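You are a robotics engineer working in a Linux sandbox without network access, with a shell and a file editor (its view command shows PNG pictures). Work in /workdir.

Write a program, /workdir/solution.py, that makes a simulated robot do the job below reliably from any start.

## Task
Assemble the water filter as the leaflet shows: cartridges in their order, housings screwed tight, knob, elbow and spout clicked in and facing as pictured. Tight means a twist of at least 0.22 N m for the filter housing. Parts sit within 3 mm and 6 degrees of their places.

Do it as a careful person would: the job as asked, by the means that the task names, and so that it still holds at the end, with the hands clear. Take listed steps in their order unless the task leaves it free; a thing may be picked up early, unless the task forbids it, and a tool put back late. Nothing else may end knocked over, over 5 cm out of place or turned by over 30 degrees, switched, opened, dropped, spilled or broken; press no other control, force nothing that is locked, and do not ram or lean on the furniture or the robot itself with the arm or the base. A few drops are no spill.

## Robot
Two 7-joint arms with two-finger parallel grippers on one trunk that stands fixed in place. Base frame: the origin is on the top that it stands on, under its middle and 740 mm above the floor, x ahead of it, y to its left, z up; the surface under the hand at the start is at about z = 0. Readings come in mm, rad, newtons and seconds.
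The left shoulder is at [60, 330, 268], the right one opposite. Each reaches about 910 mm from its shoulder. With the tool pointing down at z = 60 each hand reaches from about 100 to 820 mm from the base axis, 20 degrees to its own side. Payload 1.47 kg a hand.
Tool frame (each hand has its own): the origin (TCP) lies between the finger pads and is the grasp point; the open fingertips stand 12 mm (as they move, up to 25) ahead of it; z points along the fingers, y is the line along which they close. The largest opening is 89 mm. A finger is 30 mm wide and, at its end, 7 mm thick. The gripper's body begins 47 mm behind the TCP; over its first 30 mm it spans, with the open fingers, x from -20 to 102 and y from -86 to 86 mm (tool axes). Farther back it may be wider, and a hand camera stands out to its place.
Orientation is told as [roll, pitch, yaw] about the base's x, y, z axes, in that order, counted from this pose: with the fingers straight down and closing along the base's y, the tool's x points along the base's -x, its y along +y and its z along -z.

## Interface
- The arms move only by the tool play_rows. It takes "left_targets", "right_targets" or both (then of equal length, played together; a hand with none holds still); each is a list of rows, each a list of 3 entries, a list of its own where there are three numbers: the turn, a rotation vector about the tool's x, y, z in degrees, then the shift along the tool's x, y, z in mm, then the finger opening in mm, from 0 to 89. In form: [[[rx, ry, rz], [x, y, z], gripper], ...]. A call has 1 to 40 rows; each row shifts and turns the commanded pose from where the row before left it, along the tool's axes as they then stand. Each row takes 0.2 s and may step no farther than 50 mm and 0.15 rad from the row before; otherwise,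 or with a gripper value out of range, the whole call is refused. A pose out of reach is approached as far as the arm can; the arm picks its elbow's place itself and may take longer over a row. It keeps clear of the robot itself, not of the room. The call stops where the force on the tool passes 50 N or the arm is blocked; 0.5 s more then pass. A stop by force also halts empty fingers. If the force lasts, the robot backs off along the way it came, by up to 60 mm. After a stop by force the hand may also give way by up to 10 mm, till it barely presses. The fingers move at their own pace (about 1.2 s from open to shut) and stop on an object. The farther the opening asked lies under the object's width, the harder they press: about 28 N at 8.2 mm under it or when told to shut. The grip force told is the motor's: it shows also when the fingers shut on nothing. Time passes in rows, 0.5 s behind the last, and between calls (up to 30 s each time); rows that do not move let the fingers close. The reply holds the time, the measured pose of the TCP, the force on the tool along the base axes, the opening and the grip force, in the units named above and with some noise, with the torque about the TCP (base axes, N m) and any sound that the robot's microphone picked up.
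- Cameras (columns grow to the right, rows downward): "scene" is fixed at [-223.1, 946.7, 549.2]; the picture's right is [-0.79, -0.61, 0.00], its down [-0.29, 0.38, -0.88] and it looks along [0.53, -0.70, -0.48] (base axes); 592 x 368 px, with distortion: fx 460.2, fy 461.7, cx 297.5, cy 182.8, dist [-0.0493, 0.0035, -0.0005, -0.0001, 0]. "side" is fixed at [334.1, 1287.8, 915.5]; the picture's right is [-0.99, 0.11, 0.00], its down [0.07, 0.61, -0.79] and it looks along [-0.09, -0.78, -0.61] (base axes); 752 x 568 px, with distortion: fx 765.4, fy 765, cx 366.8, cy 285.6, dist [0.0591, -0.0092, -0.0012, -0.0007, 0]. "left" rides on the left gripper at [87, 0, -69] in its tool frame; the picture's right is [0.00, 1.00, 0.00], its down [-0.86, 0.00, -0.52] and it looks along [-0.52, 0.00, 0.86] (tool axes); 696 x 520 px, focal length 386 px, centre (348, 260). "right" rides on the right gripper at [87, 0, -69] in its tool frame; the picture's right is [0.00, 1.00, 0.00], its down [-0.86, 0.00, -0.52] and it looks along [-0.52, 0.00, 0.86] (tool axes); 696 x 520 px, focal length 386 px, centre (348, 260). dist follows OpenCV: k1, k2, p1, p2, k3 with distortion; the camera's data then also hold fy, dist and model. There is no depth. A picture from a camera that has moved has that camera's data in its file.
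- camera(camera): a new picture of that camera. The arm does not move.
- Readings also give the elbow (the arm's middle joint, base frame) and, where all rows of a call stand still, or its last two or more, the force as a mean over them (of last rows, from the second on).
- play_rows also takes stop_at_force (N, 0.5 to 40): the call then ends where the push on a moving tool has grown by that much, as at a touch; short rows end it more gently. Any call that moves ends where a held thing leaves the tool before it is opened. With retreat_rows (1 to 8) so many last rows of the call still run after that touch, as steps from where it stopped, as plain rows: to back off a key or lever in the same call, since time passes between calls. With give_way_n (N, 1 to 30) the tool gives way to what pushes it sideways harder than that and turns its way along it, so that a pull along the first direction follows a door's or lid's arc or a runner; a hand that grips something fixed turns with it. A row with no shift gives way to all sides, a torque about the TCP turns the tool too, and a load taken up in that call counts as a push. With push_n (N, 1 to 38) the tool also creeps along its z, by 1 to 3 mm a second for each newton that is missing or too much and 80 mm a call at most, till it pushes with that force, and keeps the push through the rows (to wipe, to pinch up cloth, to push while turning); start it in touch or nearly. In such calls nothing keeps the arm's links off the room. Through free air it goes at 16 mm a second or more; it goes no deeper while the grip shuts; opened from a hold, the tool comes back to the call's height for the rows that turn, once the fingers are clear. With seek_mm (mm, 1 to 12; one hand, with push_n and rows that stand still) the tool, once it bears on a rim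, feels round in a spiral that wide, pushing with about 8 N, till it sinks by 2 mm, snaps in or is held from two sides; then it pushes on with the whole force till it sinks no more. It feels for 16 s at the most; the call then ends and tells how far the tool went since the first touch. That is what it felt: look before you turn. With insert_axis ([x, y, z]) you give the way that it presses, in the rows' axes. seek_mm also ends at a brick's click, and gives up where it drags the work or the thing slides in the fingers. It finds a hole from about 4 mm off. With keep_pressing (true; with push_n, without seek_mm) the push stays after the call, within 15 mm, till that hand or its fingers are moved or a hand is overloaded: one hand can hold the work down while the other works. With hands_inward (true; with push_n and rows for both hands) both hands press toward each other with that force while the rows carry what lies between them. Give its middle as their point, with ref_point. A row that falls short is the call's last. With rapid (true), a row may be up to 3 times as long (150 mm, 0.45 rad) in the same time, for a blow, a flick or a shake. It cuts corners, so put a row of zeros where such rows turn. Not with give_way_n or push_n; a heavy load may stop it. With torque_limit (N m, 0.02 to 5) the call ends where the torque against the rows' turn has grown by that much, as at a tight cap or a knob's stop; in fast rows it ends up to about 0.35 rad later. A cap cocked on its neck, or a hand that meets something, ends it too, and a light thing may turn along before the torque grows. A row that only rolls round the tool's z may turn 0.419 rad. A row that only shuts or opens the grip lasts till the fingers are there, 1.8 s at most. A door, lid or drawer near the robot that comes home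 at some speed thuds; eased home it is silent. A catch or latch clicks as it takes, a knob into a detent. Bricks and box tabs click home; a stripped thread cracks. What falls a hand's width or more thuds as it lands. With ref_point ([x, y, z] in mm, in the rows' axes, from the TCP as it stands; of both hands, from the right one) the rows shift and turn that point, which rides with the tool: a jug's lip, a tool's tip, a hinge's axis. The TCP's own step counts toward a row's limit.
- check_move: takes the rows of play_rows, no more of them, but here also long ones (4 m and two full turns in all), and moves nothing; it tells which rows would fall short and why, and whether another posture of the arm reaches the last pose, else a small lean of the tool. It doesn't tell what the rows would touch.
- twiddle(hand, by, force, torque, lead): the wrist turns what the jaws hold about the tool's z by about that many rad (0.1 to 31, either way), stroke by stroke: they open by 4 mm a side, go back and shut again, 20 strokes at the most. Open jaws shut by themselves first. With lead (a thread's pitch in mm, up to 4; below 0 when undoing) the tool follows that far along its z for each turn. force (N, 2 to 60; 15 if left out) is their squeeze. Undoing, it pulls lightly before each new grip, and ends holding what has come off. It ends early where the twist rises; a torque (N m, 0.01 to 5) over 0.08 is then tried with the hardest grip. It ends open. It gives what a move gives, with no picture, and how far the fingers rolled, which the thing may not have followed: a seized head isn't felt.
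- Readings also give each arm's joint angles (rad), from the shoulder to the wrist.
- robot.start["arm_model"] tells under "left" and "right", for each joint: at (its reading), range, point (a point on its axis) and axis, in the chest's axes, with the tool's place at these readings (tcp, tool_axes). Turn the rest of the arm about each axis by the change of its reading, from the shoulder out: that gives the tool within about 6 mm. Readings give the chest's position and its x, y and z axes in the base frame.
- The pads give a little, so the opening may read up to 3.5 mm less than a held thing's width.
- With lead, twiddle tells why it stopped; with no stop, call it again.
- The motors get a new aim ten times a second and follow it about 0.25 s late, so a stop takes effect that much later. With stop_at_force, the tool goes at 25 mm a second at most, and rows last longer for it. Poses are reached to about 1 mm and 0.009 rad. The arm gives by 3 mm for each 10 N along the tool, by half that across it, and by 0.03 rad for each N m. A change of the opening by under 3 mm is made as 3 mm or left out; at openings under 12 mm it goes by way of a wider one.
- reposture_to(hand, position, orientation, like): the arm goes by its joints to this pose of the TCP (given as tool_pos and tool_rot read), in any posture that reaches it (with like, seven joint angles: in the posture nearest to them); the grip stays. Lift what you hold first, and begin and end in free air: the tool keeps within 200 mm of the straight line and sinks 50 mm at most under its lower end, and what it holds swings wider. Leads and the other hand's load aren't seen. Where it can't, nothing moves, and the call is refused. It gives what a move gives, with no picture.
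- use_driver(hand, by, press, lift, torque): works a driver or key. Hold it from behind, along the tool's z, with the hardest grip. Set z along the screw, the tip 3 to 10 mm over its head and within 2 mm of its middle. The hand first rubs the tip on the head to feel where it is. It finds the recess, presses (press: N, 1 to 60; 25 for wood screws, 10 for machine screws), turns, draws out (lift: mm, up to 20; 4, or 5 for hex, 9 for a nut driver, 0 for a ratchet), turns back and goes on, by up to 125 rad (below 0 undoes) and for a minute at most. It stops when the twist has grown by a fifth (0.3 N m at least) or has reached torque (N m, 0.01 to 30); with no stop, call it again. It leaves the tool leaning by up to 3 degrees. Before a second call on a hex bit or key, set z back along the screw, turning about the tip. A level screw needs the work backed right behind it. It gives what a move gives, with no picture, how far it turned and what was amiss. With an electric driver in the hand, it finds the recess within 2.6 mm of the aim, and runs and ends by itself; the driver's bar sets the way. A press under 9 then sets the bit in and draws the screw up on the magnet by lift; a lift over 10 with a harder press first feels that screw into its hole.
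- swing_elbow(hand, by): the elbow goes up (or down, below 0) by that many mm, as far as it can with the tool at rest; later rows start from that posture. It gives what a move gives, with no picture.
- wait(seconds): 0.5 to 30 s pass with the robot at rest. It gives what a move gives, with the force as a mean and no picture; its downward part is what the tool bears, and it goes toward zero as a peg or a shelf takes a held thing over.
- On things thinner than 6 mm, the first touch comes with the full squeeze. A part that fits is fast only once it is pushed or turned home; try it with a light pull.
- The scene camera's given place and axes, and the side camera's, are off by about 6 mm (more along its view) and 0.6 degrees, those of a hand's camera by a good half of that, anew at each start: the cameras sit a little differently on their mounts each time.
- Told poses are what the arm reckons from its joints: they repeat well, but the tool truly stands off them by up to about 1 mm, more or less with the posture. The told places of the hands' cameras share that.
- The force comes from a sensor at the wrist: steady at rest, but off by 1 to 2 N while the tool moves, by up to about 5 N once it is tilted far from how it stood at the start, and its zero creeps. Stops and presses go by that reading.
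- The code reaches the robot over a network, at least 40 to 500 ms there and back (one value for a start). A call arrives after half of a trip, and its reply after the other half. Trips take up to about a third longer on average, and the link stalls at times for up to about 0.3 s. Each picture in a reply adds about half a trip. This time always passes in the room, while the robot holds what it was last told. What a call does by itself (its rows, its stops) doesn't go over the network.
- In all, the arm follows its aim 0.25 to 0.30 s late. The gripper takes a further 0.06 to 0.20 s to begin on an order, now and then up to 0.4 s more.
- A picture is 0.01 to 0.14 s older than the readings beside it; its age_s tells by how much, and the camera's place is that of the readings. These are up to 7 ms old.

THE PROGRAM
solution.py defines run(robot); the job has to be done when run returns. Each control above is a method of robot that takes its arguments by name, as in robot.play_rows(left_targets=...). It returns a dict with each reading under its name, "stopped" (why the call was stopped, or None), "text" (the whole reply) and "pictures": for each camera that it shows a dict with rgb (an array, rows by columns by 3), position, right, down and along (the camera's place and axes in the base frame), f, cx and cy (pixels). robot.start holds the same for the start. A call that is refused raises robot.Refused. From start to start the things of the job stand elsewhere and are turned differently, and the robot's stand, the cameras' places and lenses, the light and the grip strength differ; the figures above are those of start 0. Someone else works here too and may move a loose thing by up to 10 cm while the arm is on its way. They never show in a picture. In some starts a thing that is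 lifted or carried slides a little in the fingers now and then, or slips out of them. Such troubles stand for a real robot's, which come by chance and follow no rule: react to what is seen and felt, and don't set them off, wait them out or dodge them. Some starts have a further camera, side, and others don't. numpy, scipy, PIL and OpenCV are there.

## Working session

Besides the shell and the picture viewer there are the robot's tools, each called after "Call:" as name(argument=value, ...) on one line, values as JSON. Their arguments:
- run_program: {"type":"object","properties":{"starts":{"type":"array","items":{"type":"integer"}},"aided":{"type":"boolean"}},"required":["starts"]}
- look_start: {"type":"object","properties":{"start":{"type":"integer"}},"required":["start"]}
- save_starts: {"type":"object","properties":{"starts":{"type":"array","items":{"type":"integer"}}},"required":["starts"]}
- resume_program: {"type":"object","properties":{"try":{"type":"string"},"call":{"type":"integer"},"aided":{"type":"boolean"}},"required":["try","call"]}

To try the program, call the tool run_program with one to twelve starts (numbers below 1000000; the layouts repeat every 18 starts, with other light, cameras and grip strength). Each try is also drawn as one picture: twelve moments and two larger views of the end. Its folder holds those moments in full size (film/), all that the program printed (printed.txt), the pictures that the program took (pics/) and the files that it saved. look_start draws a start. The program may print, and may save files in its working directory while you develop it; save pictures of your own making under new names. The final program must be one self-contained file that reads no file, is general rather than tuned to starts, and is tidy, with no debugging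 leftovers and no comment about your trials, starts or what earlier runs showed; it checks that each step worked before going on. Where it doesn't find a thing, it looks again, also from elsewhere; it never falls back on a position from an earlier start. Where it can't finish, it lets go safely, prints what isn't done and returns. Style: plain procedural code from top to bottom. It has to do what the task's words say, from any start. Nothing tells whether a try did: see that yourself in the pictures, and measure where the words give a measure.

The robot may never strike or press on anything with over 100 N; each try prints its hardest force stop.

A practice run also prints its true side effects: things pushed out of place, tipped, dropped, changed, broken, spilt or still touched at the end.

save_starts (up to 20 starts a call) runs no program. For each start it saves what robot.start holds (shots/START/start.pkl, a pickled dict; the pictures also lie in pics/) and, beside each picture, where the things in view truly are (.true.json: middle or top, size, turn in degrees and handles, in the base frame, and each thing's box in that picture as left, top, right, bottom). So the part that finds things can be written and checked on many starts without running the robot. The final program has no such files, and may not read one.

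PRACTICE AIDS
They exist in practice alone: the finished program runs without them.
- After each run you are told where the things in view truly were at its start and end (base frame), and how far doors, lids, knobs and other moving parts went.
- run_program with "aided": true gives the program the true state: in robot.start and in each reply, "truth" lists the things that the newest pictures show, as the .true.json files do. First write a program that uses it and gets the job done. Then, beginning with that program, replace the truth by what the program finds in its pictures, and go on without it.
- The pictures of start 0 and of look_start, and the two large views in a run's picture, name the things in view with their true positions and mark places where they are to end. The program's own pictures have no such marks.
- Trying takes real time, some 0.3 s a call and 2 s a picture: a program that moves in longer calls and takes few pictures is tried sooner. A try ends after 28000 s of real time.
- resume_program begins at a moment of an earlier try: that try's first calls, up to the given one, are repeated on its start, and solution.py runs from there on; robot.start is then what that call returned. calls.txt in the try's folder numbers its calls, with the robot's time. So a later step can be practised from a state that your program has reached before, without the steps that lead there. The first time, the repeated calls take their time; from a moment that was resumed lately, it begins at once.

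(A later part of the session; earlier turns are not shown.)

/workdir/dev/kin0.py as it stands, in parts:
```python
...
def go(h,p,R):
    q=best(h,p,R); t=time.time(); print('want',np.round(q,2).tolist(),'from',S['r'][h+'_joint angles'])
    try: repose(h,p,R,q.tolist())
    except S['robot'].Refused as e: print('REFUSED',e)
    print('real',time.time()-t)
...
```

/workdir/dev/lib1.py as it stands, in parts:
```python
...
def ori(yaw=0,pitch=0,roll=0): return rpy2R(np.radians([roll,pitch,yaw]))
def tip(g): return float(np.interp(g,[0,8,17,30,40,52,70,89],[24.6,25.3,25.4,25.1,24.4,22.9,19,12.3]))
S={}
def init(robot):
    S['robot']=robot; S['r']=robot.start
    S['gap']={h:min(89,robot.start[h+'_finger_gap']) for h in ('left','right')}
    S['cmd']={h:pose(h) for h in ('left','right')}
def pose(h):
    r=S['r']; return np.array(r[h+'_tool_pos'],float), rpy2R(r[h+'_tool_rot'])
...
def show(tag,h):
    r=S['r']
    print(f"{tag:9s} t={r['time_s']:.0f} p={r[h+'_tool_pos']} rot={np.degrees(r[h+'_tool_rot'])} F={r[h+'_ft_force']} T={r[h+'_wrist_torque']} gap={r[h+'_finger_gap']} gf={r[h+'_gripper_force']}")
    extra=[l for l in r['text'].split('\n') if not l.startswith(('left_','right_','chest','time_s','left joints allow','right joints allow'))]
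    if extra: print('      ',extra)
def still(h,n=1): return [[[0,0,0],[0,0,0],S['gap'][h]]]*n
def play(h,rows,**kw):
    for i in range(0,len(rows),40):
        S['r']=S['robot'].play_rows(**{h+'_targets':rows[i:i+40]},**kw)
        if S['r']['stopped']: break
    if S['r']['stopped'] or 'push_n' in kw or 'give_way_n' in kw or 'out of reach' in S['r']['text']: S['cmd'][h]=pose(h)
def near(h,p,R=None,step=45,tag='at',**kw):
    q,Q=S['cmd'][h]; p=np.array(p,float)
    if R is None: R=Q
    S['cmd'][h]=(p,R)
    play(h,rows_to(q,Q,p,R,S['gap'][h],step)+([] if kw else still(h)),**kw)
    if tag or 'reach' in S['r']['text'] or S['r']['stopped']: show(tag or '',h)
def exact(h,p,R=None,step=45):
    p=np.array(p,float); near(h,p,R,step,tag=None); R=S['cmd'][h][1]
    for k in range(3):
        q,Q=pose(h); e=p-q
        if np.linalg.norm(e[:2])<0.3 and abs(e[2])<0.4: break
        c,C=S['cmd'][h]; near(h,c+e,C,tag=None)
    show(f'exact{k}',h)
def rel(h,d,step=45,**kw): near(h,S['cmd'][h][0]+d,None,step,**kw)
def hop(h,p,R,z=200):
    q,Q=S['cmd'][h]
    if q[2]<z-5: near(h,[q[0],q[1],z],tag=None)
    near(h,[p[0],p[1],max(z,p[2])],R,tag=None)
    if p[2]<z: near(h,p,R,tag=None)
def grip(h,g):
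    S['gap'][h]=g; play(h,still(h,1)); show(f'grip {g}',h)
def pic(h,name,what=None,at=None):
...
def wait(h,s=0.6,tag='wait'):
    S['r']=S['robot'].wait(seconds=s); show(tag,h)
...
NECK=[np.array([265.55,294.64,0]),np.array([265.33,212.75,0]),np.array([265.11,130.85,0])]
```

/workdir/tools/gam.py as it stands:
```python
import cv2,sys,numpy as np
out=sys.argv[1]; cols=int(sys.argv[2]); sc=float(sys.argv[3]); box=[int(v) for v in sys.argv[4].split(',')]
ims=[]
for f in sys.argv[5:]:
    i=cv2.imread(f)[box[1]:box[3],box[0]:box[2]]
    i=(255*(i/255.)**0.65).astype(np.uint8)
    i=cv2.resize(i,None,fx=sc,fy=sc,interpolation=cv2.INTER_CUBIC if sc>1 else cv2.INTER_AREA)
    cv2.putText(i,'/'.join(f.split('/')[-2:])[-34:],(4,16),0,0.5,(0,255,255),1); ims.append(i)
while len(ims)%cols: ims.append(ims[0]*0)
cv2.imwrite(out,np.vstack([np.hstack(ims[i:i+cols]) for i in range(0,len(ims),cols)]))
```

View /workdir/view/a.png

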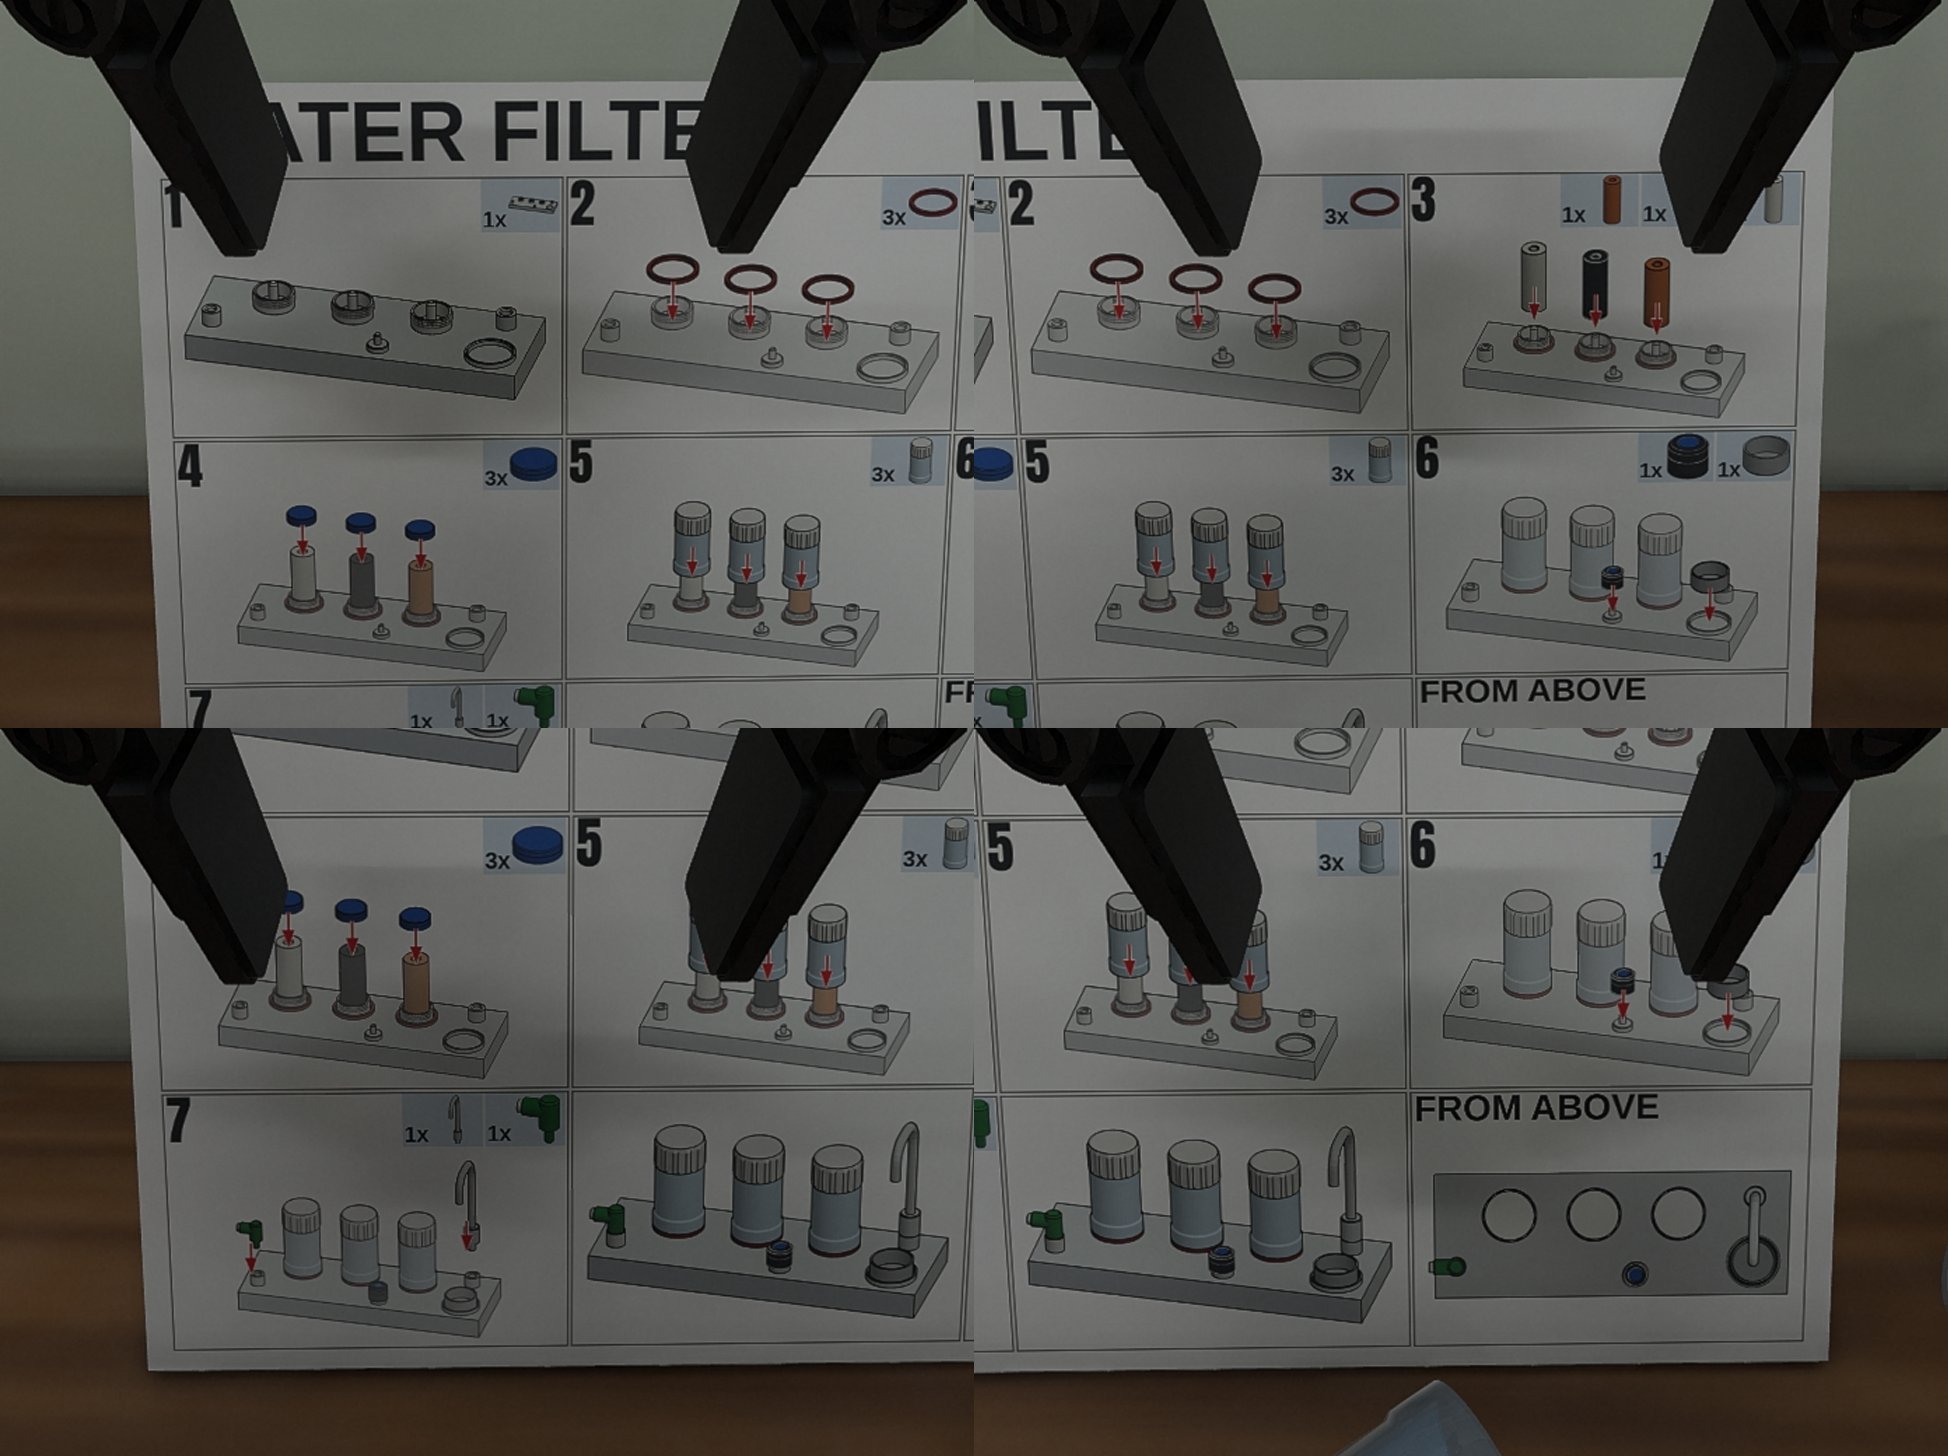

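```bash
cd /workdir; cat > dev/e6.py <<'E'
def run(robot):
    init(robot); h='left'
    go('right',[330,-330,330],ori(0))
    R=ori(-3); y=R[:,1]
    for k,c in enumerate([np.array([253.4,472.8,0]),np.array([170.3,474,0])]):
        grip(h,22)
        hop(h,c+y*21+[0,0,60],R,140)
        exact(h,c+y*21+[0,0,13+tip(10)],R)
        grip(h,0)
        rel(h,[0,0,10],3,tag=None); rel(h,[0,0,50],tag=None); pic(h,f'r{k}a','ring')
        hop(h,NECK[k]+y*21+[0,0,95],R,140); exact(h,NECK[k]+y*21+[0,0,80]); pic(h,f'r{k}b','ring')
        near(h,NECK[k]+y*21+[0,0,65],step=2,stop_at_force=2); pic(h,f'r{k}c','ring')
        grip(h,14); pic(h,f'r{k}d','ring')
        rel(h,[0,0,30],10); pic(h,f'r{k}e','ring')
        grip(h,44); exact(h,NECK[k]+[0,0,80])
        near(h,NECK[k]+[0,0,55],step=2,stop_at_force=3); pic(h,f'r{k}f','ring')
        rel(h,[0,0,50]); pic(h,f'r{k}g','ring')
    grip(h,55)
    c=np.array([324,412,0.])
    hop(h,c+[0,0,130],R,170); exact(h,c+[0,0,80],R); pic(h,'c0','cartridge'); grip(h,20); pic(h,'c1','cartridge')
    rel(h,[0,0,10],3,tag=None)
    hop(h,NECK[0]+[0,0,150],R,190); exact(h,NECK[0]+[0,0,144]); pic(h,'c2','cartridge')
    near(h,NECK[0]+[0,0,105],step=2,stop_at_force=3); pic(h,'c3','cartridge')
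    play(h,still(h,5),push_n=15); show('push',h); pic(h,'c4','cartridge')
    grip(h,55); rel(h,[0,0,60]); pic(h,'c5','cartridge')
    c=np.array([387,287,0.])
    hop(h,c+[0,0,70],R,190); exact(h,c+[0,0,2+tip(39)],R); pic(h,'d0','cap'); grip(h,28); pic(h,'d1','cap')
    rel(h,[0,0,10],3,tag=None)
    hop(h,NECK[0]+[0,0,160],R,190); exact(h,NECK[0]+[0,0,147]); pic(h,'d2','cap')
    near(h,NECK[0]+[0,0,125],step=2,stop_at_force=3); pic(h,'d3','cap')
    play(h,still(h,5),push_n=15); show('push',h); pic(h,'d4','cap')
    grip(h,55); rel(h,[0,0,60]); pic(h,'d5','cap')
E
cat dev/lib1.py dev/kin0.py dev/e6.py > solution.py
```

```text
(no output)
```

Call:
run_program(starts=[0], aided=true)

```text
start 0: the program ran to its end; ended at 181 s after 125 calls; force stops 0; side effects: none; picture: runs/007_start0/film.png
truly, at the start (base frame, mm): filter base middle [245.0, 195.0, 29.0], turned -90.0 degrees; sealing ring middle [87.0, 475.0, 13.0], turned 89.0 degrees; sediment cartridge middle [324.0, 412.0, 43.0], turned 39.0 degrees; cartridge cap middle [412.0, 353.0, 6.0], turned 79.0 degrees; sealing ring middle [170.0, 474.0, 13.0], turned 89.0 degrees; carbon cartridge middle [420.0, 601.0, 43.0], turned -13.0 degrees; cartridge cap middle [135.0, 229.0, 6.0], turned -2.0 degrees; sealing ring middle [253.0, 473.0, 13.0], turned 89.0 degrees; mineral cartridge middle [16.0, 472.0, 43.0], turned 65.0 degrees; cartridge cap middle [387.0, 287.0, 6.0], turned -178.0 degrees; drip cup middle [366.0, 12.0, 10.0], turned 165.0 degrees; filter housing middle [416.0, 147.0, 26.0], turned 124.0 degrees; filter housing middle [488.0, -121.0, 26.0], turned -112.0 degrees; filter housing middle [71.0, -108.0, 26.0], turned -42.0 degrees; filter spout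 middle [327.0, -146.0, 88.0], turned -94.0 degrees; inlet elbow middle [353.0, 134.0, 8.0], turned 112.0 degrees
truly, at the end (base frame, mm): filter base middle [245.0, 195.0, 29.0], turned -90.0 degrees; sealing ring middle [87.0, 475.0, 13.0], turned 89.0 degrees; sediment cartridge middle [265.0, 294.0, 75.0], turned 37.0 degrees; cartridge cap middle [412.0, 353.0, 6.0], turned 79.0 degrees; sealing ring middle [159.0, 468.0, 13.0], turned 64.0 degrees; carbon cartridge middle [420.0, 601.0, 43.0], turned -13.0 degrees; cartridge cap middle [135.0, 229.0, 6.0], turned -2.0 degrees; sealing ring middle [253.0, 476.0, 13.0], turned 88.0 degrees; mineral cartridge middle [16.0, 472.0, 43.0], turned 65.0 degrees; cartridge cap middle [267.0, 294.0, 119.0], turned -176.0 degrees; drip cup middle [366.0, 12.0, 10.0], turned 165.0 degrees; filter housing middle [416.0, 147.0, 26.0], turned 124.0 degrees; filter housing middle [488.0, -121.0, 26.0], turned -112.0 degrees; filter housing middle [71.0, -108.0, 26.0], turned -42.0 degrees; filter spout middle [327.0, -146.0, 88.0], turned -94.0 degrees; inlet elbow middle [353.0, 134.0, 8.0], turned 112.0 degrees
gf=27.9
       ["stopped in row 6 (left hand): the force on the tool changed by as much as was asked; the commanded pose now lies on the row's line, as far along as the tool got"]
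      TRUTH c3 sediment cartridge [266.0, 294.0, 97.0] size [32.0, 30.0, 85.0] yaw 38.0 tilt 1 [54.0, 140.0]
push      t=145 p=[266.9, 294.2, 112.9] rot=[ 0.3 -0.1 -3. ] F=[-6.9, 2.9, 16.5] T=[0.18, 0.07, 0.07] gap=30.8 gf=28.4
      TRUTH c4 sediment cartridge [266.0, 295.0, 75.0] size [32.0, 30.0, 85.0] yaw 37.0 tilt 2 [32.0, 118.0]
grip 55   t=148 p=[266.7, 294.4, 112.8] rot=[ 0.3 -0.1 -3.1] F=[-0.3, 0.0, 0.0] T=[0.01, -0.04, 0.0] gap=54.8 gf=0.0
at        t=149 p=[265.4, 294.6, 166.9] rot=[ 0.   0.  -3.2] F=[-0.3, -0.2, 0.1] T=[0.03, -0.04, 0.0] gap=54.8 gf=0.0
      TRUTH c5 sediment cartridge [265.0, 295.0, 75.0] size [32.0, 30.0, 85.0] yaw 35.0 tilt 0 [32.0, 117.0]
exact2    t=160 p=[386.1, 286.6, 26.7] rot=[-0.2  0.1 -3. ] F=[-0.2, 0.0, 0.1] T=[-0.01, -0.04, 0.0] gap=54.8 gf=0.1
      TRUTH d0 cartridge cap [387.0, 287.0, 6.0] size [39.0, 39.0, 11.0] yaw -178.0 tilt 0 [0.0, 11.0]
grip 28   t=162 p=[386.3, 286.6, 26.8] rot=[-0.2  0.1 -3. ] F=[-0.2, -0.1, 0.4] T=[0.0, -0.03, 0.0] gap=38.8 gf=28.4
      TRUTH d1 cartridge cap [387.0, 287.0, 6.0] size [39.0, 39.0, 11.0] yaw -178.0 tilt 0 [0.0, 11.0]
exact2    t=173 p=[265.0, 294.4, 146.3] rot=[-0.2  0.1 -3. ] F=[-0.2, 0.1, 0.1] T=[-0.01, -0.04, 0.0] gap=38.8 gf=28.1
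      TRUTH d2 cartridge cap [266.0, 294.0, 125.0] size [39.0, 39.0, 11.0] yaw -178.0 tilt 0 [120.0, 131.0]
at        t=175 p=[266.0, 294.5, 143.2] rot=[-0.2  0.1 -3. ] F=[-0.2, 0.0, 0.2] T=[0.02, -0.04, 0.0] gap=38.8 gf=28.1
       ["stopped in row 4 (left hand): the force on the tool changed by as much as was asked; the commanded pose now lies on the row's line, as far along as the tool got"]
      TRUTH d3 cartridge cap [266.0, 294.0, 122.0] size [39.0, 39.0, 11.0] yaw -178.0 tilt 2 [116.0, 128.0]
push      t=177 p=[267.3, 293.7, 139.2] rot=[ 0.1 -0.2 -3.2] F=[-2.1, 2.7, 15.1] T=[0.11, 0.01, -0.03] gap=38.8 gf=28.0
      TRUTH d4 cartridge cap [268.0, 294.0, 119.0] size [39.0, 39.0, 11.0] yaw -176.0 tilt 10 [109.0, 129.0]
grip 55   t=179 p=[267.1, 293.8, 139.3] rot=[ 0.2 -0.2 -3.2] F=[-0.2, 0.0, 0.3] T=[0.0, -0.03, 0.0] gap=54.8 gf=0.0
at        t=181 p=[265.6, 295.0, 192.8] rot=[-0.2  0.1 -3.2] F=[-0.3, -0.1, 0.3] T=[0.02, -0.05, -0.01] gap=54.8 gf=0.0
      TRUTH d5 cartridge cap [267.0, 294.0, 119.0] size [39.0, 39.0, 11.0] yaw -176.0 tilt 10 [109.0, 129.0]
```

```bash
cd /workdir; cut -c1-170 runs/007_start0/printed.txt | head -75; d=runs/007_start0; python tools/gam.py view/a.png 4 1.3 170,200,530,520 $d/r0a.png $d/r1a.png $d/c0.png $d/c1.png $d/c2.png $d/c3.png $d/c4.png $d/c5.png $d/d1.png $d/d2.png $d/d4.png $d/d5.png
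```

```text
want [1.02, -0.96, -0.59, 2.32, -0.48, 1.68, -2.55] from [0.735, 0.038, 0.098, 1.829, -0.003, 1.274, -2.307]
repose    t=2 p=[330.1, -330.1, 329.4] rot=[ 0.  -0.1 -0.1] F=[-0.3, 0.2, 0.3] T=[-0.03, -0.04, 0.0] gap=88.8 gf=0.0
       [0.995, -0.956, -0.583, 2.327, -0.469, 1.672, -2.56]
real 1.9596543312072754
grip 22   t=4 p=[370.3, 522.9, 358.4] rot=[0. 0. 0.] F=[-0.2, 0.1, -0.1] T=[-0.01, -0.02, 0.0] gap=21.6 gf=0.0
exact2    t=12 p=[253.8, 494.0, 38.0] rot=[ 0.  -0.2 -3.1] F=[0.0, 0.1, 0.0] T=[-0.02, 0.0, 0.0] gap=21.6 gf=0.0
grip 0    t=14 p=[253.8, 494.0, 38.5] rot=[ 0.  -0.2 -3.1] F=[-0.1, 0.2, 0.0] T=[-0.01, -0.02, 0.0] gap=0.0 gf=22.7
      TRUTH r0a sealing ring [253.0, 476.0, 13.0] size [52.0, 52.0, 4.0] yaw 88.0 tilt 0 [11.0, 16.0]
exact1    t=23 p=[266.6, 315.5, 80.1] rot=[ 0.  -0.2 -3.1] F=[-0.2, -0.1, -0.2] T=[0.02, -0.03, 0.0] gap=0.0 gf=22.6
      TRUTH r0b sealing ring [253.0, 476.0, 13.0] size [52.0, 52.0, 4.0] yaw 88.0 tilt 0 [11.0, 16.0]
at        t=26 p=[267.0, 315.6, 72.5] rot=[ 0.  -0.1 -3.1] F=[-0.5, -0.1, 0.5] T=[-0.05, -0.02, 0.0] gap=0.0 gf=22.0
       ["stopped in row 6 (left hand): the force on the tool changed by as much as was asked; the commanded pose now lies on the row's line, as far along as the tool got"
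      TRUTH r0c sealing ring [253.0, 476.0, 13.0] size [52.0, 52.0, 4.0] yaw 88.0 tilt 0 [11.0, 16.0]
grip 14   t=28 p=[267.2, 316.4, 73.5] rot=[ 0.  -0.2 -3.1] F=[-1.4, 2.4, 3.0] T=[-0.02, -0.03, -0.03] gap=14.0 gf=0.0
      TRUTH r0d sealing ring [253.0, 476.0, 13.0] size [52.0, 52.0, 4.0] yaw 88.0 tilt 0 [11.0, 16.0]
at        t=30 p=[266.5, 315.1, 102.4] rot=[ 0.  -0.2 -3.1] F=[-0.4, -0.1, -0.5] T=[0.01, -0.05, 0.0] gap=14.0 gf=0.2
      TRUTH r0e sealing ring [253.0, 476.0, 13.0] size [52.0, 52.0, 4.0] yaw 88.0 tilt 0 [11.0, 16.0]
grip 44   t=31 p=[266.5, 315.1, 102.3] rot=[ 0.  -0.2 -3.1] F=[-0.3, -0.1, -0.5] T=[0.02, -0.05, 0.0] gap=44.0 gf=0.1
exact2    t=36 p=[265.4, 294.8, 80.4] rot=[ 0.  -0.2 -3.1] F=[-0.2, 0.0, -0.3] T=[0.0, -0.04, 0.0] gap=44.0 gf=0.1
at        t=40 p=[265.3, 295.1, 55.9] rot=[ 0.  -0.1 -3.1] F=[-0.7, 0.0, 0.5] T=[-0.02, -0.02, 0.01] gap=44.0 gf=0.0
       ["stopped in row 13 (left hand): the force on the tool changed by as much as was asked; the commanded pose now lies on the row's line, as far along as the tool got
      TRUTH r0f sealing ring [253.0, 476.0, 13.0] size [52.0, 52.0, 4.0] yaw 88.0 tilt 0 [11.0, 16.0]
at        t=41 p=[265.1, 295.0, 105.4] rot=[ 0.  -0.2 -3.1] F=[-0.3, 0.0, -0.2] T=[0.0, -0.05, 0.0] gap=44.0 gf=0.0
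      TRUTH r0g sealing ring [253.0, 476.0, 13.0] size [52.0, 52.0, 4.0] yaw 88.0 tilt 0 [11.0, 16.0]
grip 22   t=43 p=[265.1, 295.0, 105.3] rot=[ 0.  -0.1 -3.1] F=[-0.2, -0.1, -0.4] T=[0.02, -0.03, 0.0] gap=22.0 gf=0.0
exact2    t=53 p=[171.2, 495.1, 38.2] rot=[ 0.  -0.1 -3.1] F=[-0.2, 0.1, 0.0] T=[-0.01, -0.03, 0.01] gap=22.0 gf=0.1
grip 0    t=54 p=[171.2, 495.3, 38.7] rot=[-0.1 -0.1 -3.1] F=[-0.5, 0.2, 1.4] T=[-0.08, -0.02, 0.0] gap=9.6 gf=27.5
          t=56 p=[171.5, 495.1, 46.6] rot=[ 0.  -0.1 -3.1] F=[-0.4, 0.0, -0.2] T=[0.0, -0.05, 0.0] gap=0.0 gf=22.2
       ['stopped in row 4 (left hand): the held thing left the tool; the commanded pose is now the measured one']
      TRUTH r1a sealing ring [159.0, 468.0, 13.0] size [52.0, 52.0, 4.0] yaw 64.0 tilt 0 [11.0, 16.0]
          t=60 p=[214.3, 376.9, 140.4] rot=[ 0.1  0.  -3.1] F=[-0.5, 0.2, -0.2] T=[-0.03, -0.07, 0.0] gap=0.0 gf=22.6
       ["left hand out of reach, approached as far as the arm can: row 4 (row 4: the arm would meet the robot's body; short by 34.0 mm and 0.0 rad)"]
          t=61 p=[214.3, 377.0, 140.4] rot=[ 0.  -0.1 -3.1] F=[-0.4, 0.1, -0.1] T=[-0.01, -0.06, 0.0] gap=0.0 gf=22.4
       ["left hand out of reach, approached as far as the arm can: row 1 (row 1: the arm would meet the robot's body; short by 40.0 mm and 0.0 rad)"]
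          t=62 p=[214.3, 377.0, 140.4] rot=[ 0.  -0.1 -3.1] F=[-0.5, 0.1, -0.1] T=[-0.01, -0.08, 0.0] gap=0.0 gf=22.6
       ["left hand out of reach, approached as far as the arm can: row 1 (row 1: the arm would meet the robot's body; short by 41.0 mm and 0.0 rad)"]
          t=63 p=[214.3, 377.0, 140.4] rot=[ 0.  -0.1 -3.1] F=[-0.4, 0.1, -0.1] T=[-0.02, -0.06, 0.0] gap=0.0 gf=22.3
       ["left hand out of reach, approached as far as the arm can: row 1 (row 1: the arm would meet the robot's body; short by 41.0 mm and 0.0 rad)"]
          t=64 p=[214.3, 377.0, 140.4] rot=[ 0.  -0.1 -3.1] F=[-0.4, 0.1, -0.2] T=[-0.02, -0.06, 0.01] gap=0.0 gf=22.5
       ["left hand out of reach, approached as far as the arm can: row 1 (row 1: the arm would meet the robot's body; short by 41.0 mm and 0.0 rad)"]
          t=65 p=[214.3, 377.0, 140.4] rot=[ 0.  -0.1 -3.1] F=[-0.4, 0.1, -0.3] T=[-0.02, -0.06, 0.01] gap=0.0 gf=22.9
       ["left hand out of reach, approached as far as the arm can: row 1 (row 1: the arm would meet the robot's body; short by 41.0 mm and 0.0 rad)"]
exact2    t=65 p=[214.3, 377.0, 140.4] rot=[ 0.  -0.1 -3.1] F=[-0.4, 0.1, -0.3] T=[-0.02, -0.06, 0.01] gap=0.0 gf=22.9
       ["left hand out of reach, approached as far as the arm can: row 1 (row 1: the arm would meet the robot's body; short by 41.0 mm and 0.0 rad)"]
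      TRUTH r1b sealing ring [253.0, 476.0, 13.0] size [52.0, 52.0, 4.0] yaw 88.0 tilt 0 [11.0, 16.0]
at        t=85 p=[214.3, 377.0, 140.4] rot=[ 0.  -0.1 -3.1] F=[-0.5, 0.0, -0.1] T=[0.0, -0.08, 0.0] gap=0.0 gf=22.7
      TRUTH r1c sealing ring [253.0, 476.0, 13.0] size [52.0, 52.0, 4.0] yaw 88.0 tilt 0 [11.0, 16.0]
grip 14   t=87 p=[214.3, 377.0, 140.4] rot=[ 0.  -0.1 -3.1] F=[-0.5, 0.0, -0.1] T=[-0.01, -0.07, 0.0] gap=14.0 gf=0.0
      TRUTH r1d sealing ring [253.0, 476.0, 13.0] size [52.0, 52.0, 4.0] yaw 88.0 tilt 0 [11.0, 16.0]
at        t=88 p=[214.5, 377.1, 142.3] rot=[ 0.  -0.1 -3.1] F=[-0.4, 0.0, -0.1] T=[0.0, -0.05, 0.0] gap=14.0 gf=0.0
       ["left hand out of reach, approached as far as the arm can: row 1 (row 1: the arm would meet the robot's body; short by 7.0 mm and 0.0 rad)"]
      TRUTH r1e sealing ring [253.0, 476.0, 13.0] size [52.0, 52.0, 4.0] yaw 88.0 tilt 0 [11.0, 16.0]
grip 44   t=90 p=[214.4, 377.1, 142.2] rot=[ 0.  -0.1 -3.1] F=[-0.4, 0.0, -0.1] T=[0.0, -0.07, 0.0] gap=44.0 gf=0.1
          t=91 p=[214.1, 375.8, 142.3] rot=[ 0.  -0.1 -3.1] F=[-0.4, 0.2, 0.0] T=[-0.04, -0.06, 0.0] gap=44.0 gf=0.0
       ["left hand out of reach, approached as far as the arm can: row 1 (row 1: the arm would meet the robot's body; short by 35.0 mm and 0.0 rad)"]
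          t=92 p=[214.1, 375.9, 142.2] rot=[ 0.  -0.1 -3.1] F=[-0.4, 0.3, 0.1] T=[-0.05, -0.06, 0.0] gap=44.0 gf=0.0
       ["left hand out of reach, approached as far as the arm can: row 1 (row 1: the arm would meet the robot's body; short by 36.0 mm and 0.0 rad)"]
          t=93 p=[214.1, 375.9, 142.2] rot=[ 0.  -0.1 -3.1] F=[-0.4, 0.2, 0.1] T=[-0.03, -0.06, 0.0] gap=44.0 gf=0.1
       ["left hand out of reach, approached as far as the arm can: row 1 (row 1: the arm would meet the robot's body; short by 36.0 mm and 0.0 rad)"]
          t=94 p=[214.1, 375.9, 142.3] rot=[ 0.  -0.1 -3.1] F=[-0.4, 0.1, 0.1] T=[-0.03, -0.05, 0.0] gap=44.0 gf=0.0
       ["left hand out of reach, approached as far as the arm can: row 1 (row 1: the arm would meet the robot's body; short by 36.0 mm and 0.0 rad)"]
exact2    t=94 p=[214.1, 375.9, 142.3] rot=[ 0.  -0.1 -3.1] F=[-0.4, 0.1, 0.1] T=[-0.03, -0.05, 0.0] gap=44.0 gf=0.0
       ["left hand out of reach, approached as far as the arm can: row 1 (row 1: the arm would meet the robot's body; short by 36.0 mm and 0.0 rad)"]
at        t=115 p=[214.5, 375.3, 142.1] rot=[ 0.  -0.1 -3.1] F=[-0.4, 0.0, 0.1] T=[-0.01, -0.07, 0.0] gap=44.0 gf=0.0
      TRUTH r1f sealing ring [253.0, 476.0, 13.0] size [52.0, 52.0, 4.0] yaw 88.0 tilt 0 [11.0, 16.0]
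at        t=117 p=[214.5, 375.2, 142.9] rot=[ 0.  -0.1 -3.1] F=[-0.4, 0.1, 0.0] T=[-0.02, -0.06, 0.0] gap=44.0 gf=0.0
       ["left hand out of reach, approached as far as the arm can: row 1 (row 1: the arm would meet the robot's body; short by 24.0 mm and 0.0 rad)"]
      TRUTH r1g sealing ring [253.0, 476.0, 13.0] size [52.0, 52.0, 4.0] yaw 88.0 tilt 0 [11.0, 16.0]
grip 55   t=118 p=[214.5, 375.2, 142.8] rot=[ 0.  -0.1 -3.1] F=[-0.4, 0.1, -0.1] T=[-0.01, -0.07, 0.0] gap=54.8 gf=0.0
          t=119 p=[214.5, 375.2, 142.8] rot=[ 0.  -0.1 -3.1] F=[-0.3, 0.1, -0.1] T=[-0.02, -0.05, 0.0] gap=54.8 gf=0.1
       ["left hand out of reach, approached as far as the arm can: row 1 (row 1: the arm would meet the robot's body; short by 27.0 mm and 0.0 rad)"]
exact2    t=127 p=[323.3, 412.4, 80.0] rot=[ 0.  -0.1 -3.1] F=[-0.2, 0.0, -0.1] T=[0.0, -0.04, 0.0] gap=54.8 gf=0.1
      TRUTH c0 sediment cartridge [324.0, 412.0, 43.0] size [32.0, 30.0, 85.0] yaw 39.0 tilt 0 [0.0, 85.0]
grip 20   t=129 p=[323.5, 412.4, 81.1] rot=[ 0.  -0.1 -3.1] F=[-0.1, 0.0, 0.5] T=[0.0, -0.06, 0.0] gap=31.2 gf=28.1
      TRUTH c1 sediment cartridge [324.0, 412.0, 43.0] size [32.0, 30.0, 85.0] yaw 39.0 tilt 0 [0.0, 85.0]
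```

View /workdir/view/a.png

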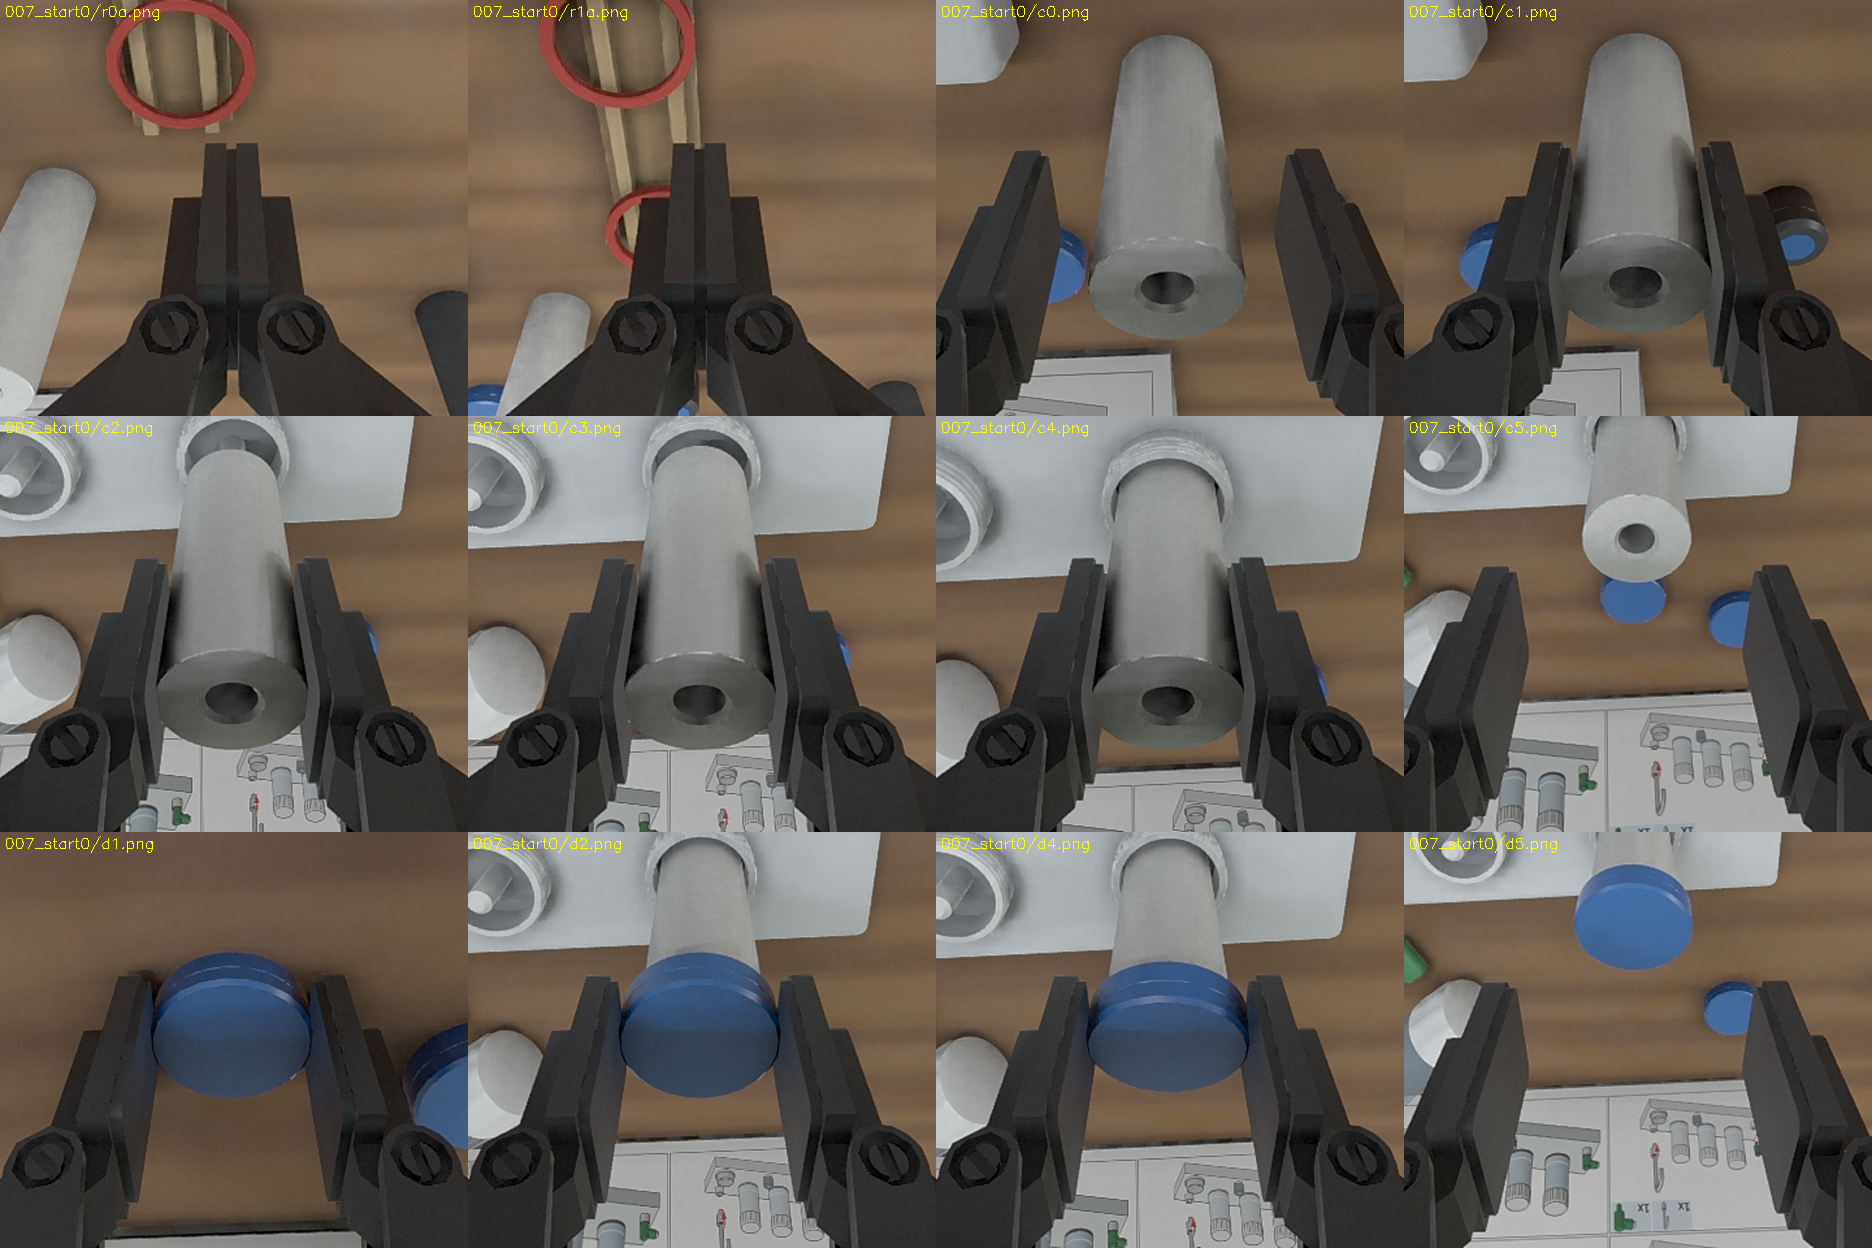

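```bash
cd /workdir; cat >> dev/lib1.py <<'E'
def guide(h,p,R=None,lead=12,n=3):
    p=np.array(p,float); near(h,p+[0,0,lead+8],R,tag=None); near(h,p+[0,0,lead],step=4,tag=None); log=[]
    for k in range(n):
        q=pose(h)[0]; t=p+[0,0,lead*(1-k/n)]; e=t-q; log.append(e.round(1).tolist())
        near(h,S['cmd'][h][0]+e*[1,1,1 if k==0 else 0]+[0,0,-lead/n],step=4,tag=None)
    print('guide',log,(p-pose(h)[0]).round(1))
def find(name,at):
    T=[t for t in S['robot'].start['truth'] if name in t['name']]
    return min(T,key=lambda t:np.linalg.norm(np.array(t['centre'][:2])-at[:2]))
E
cat > dev/e7.py <<'E'
def run(robot):
    init(robot); h='left'
    print([(t['name'],t['centre']) for t in robot.start['truth'] if 'base' in t['name'] or 'ring' in t['name']])
    if abs(find('base',[0,0])['centre'][1]-195)>1.5:
        for k in range(6): robot.wait(seconds=30)
        return
    go('right',[330,-330,330],ori(0))
    R=ori(-183); y=-R[:,1]
    go(h,[300,450,200],R)
    for k,c in enumerate([np.array([253.4,472.8,0]),np.array([170.3,474,0])]):
        grip(h,22)
        hop(h,c+y*21+[0,0,60],R,140)
        guide(h,c+y*21+[0,0,41],R)
        rel(h,[0,0,-8],1,stop_at_force=2)
        grip(h,0)
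        rel(h,[0,0,10],3,tag=None); rel(h,[0,0,50],tag=None); pic(h,f'r{k}a','ring')
        near(h,[280,420,140],tag=None)
        if k==0:
            hop(h,NECK[k]+y*21+[0,0,115],R,140); guide(h,NECK[k]+y*21+[0,0,78]); pic(h,f'r{k}b','ring')
            rel(h,[0,0,-10],1,stop_at_force=2); pic(h,f'r{k}c','ring')
        else:
            Q=Rot.from_rotvec(np.cross(Z,-y)*np.radians(10)).as_matrix()
            off=Q@(y*21+Z*25.3)
            hop(h,NECK[k]+off+[0,0,90],Q@R,140); guide(h,NECK[k]+off+[0,0,54]-y*1.5); pic(h,f'r{k}b','ring')
            rel(h,[0,0,-15],1,stop_at_force=2); rel(h,y*1.5+Z*.5,1); pic(h,f'r{k}c','ring')
        grip(h,14); pic(h,f'r{k}d','ring')
        rel(h,[0,0,30],10); pic(h,f'r{k}e','ring')
        grip(h,44); guide(h,NECK[k]+[0,0,80],R)
        rel(h,[0,0,-25],2,stop_at_force=3); pic(h,f'r{k}f','ring')
        rel(h,[0,0,50]); pic(h,f'r{k}g','ring'); near(h,[280,420,140],tag=None)
    grip(h,55)
    R=ori(-93)
    c=np.array([324,412,0.])
    hop(h,c+[0,0,130],R,170); guide(h,c+[0,0,80],R); grip(h,20); pic(h,'c1','cartridge')
    rel(h,[0,0,10],3,tag=None)
    hop(h,NECK[0]+[0,0,170],R,190); guide(h,NECK[0]+[0,0,142]); pic(h,'c2','cartridge')
    rel(h,[0,0,-38],2,stop_at_force=3); pic(h,'c3','cartridge')
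    rel(h,[0,0,-30],2,stop_at_force=10); pic(h,'c4','cartridge')
    grip(h,55); rel(h,[0,0,60]); pic(h,'c5','cartridge')
    c=np.array([387,287,0.])
    hop(h,c+[0,0,70],R,190); guide(h,c+[0,0,1.5+tip(39)],R); grip(h,28); pic(h,'d1','cap')
    rel(h,[0,0,10],3,tag=None)
    hop(h,NECK[0]+[0,0,170],R,190); guide(h,NECK[0]+[0,0,146]); pic(h,'d2','cap')
    rel(h,[0,0,-15],1,stop_at_force=3); pic(h,'d3','cap')
    rel(h,[0,0,-15],1,stop_at_force=8); pic(h,'d4','cap')
    grip(h,55); rel(h,[0,0,30]); pic(h,'d5','cap')
    grip(h,14); rel(h,[0,0,-40],2,stop_at_force=3);  rel(h,[0,0,-15],1,stop_at_force=20); rel(h,[0,0,40]); pic(h,'d6','cap')
E
cat dev/lib1.py dev/kin0.py dev/e7.py > solution.py
```

```text
(no output)
```

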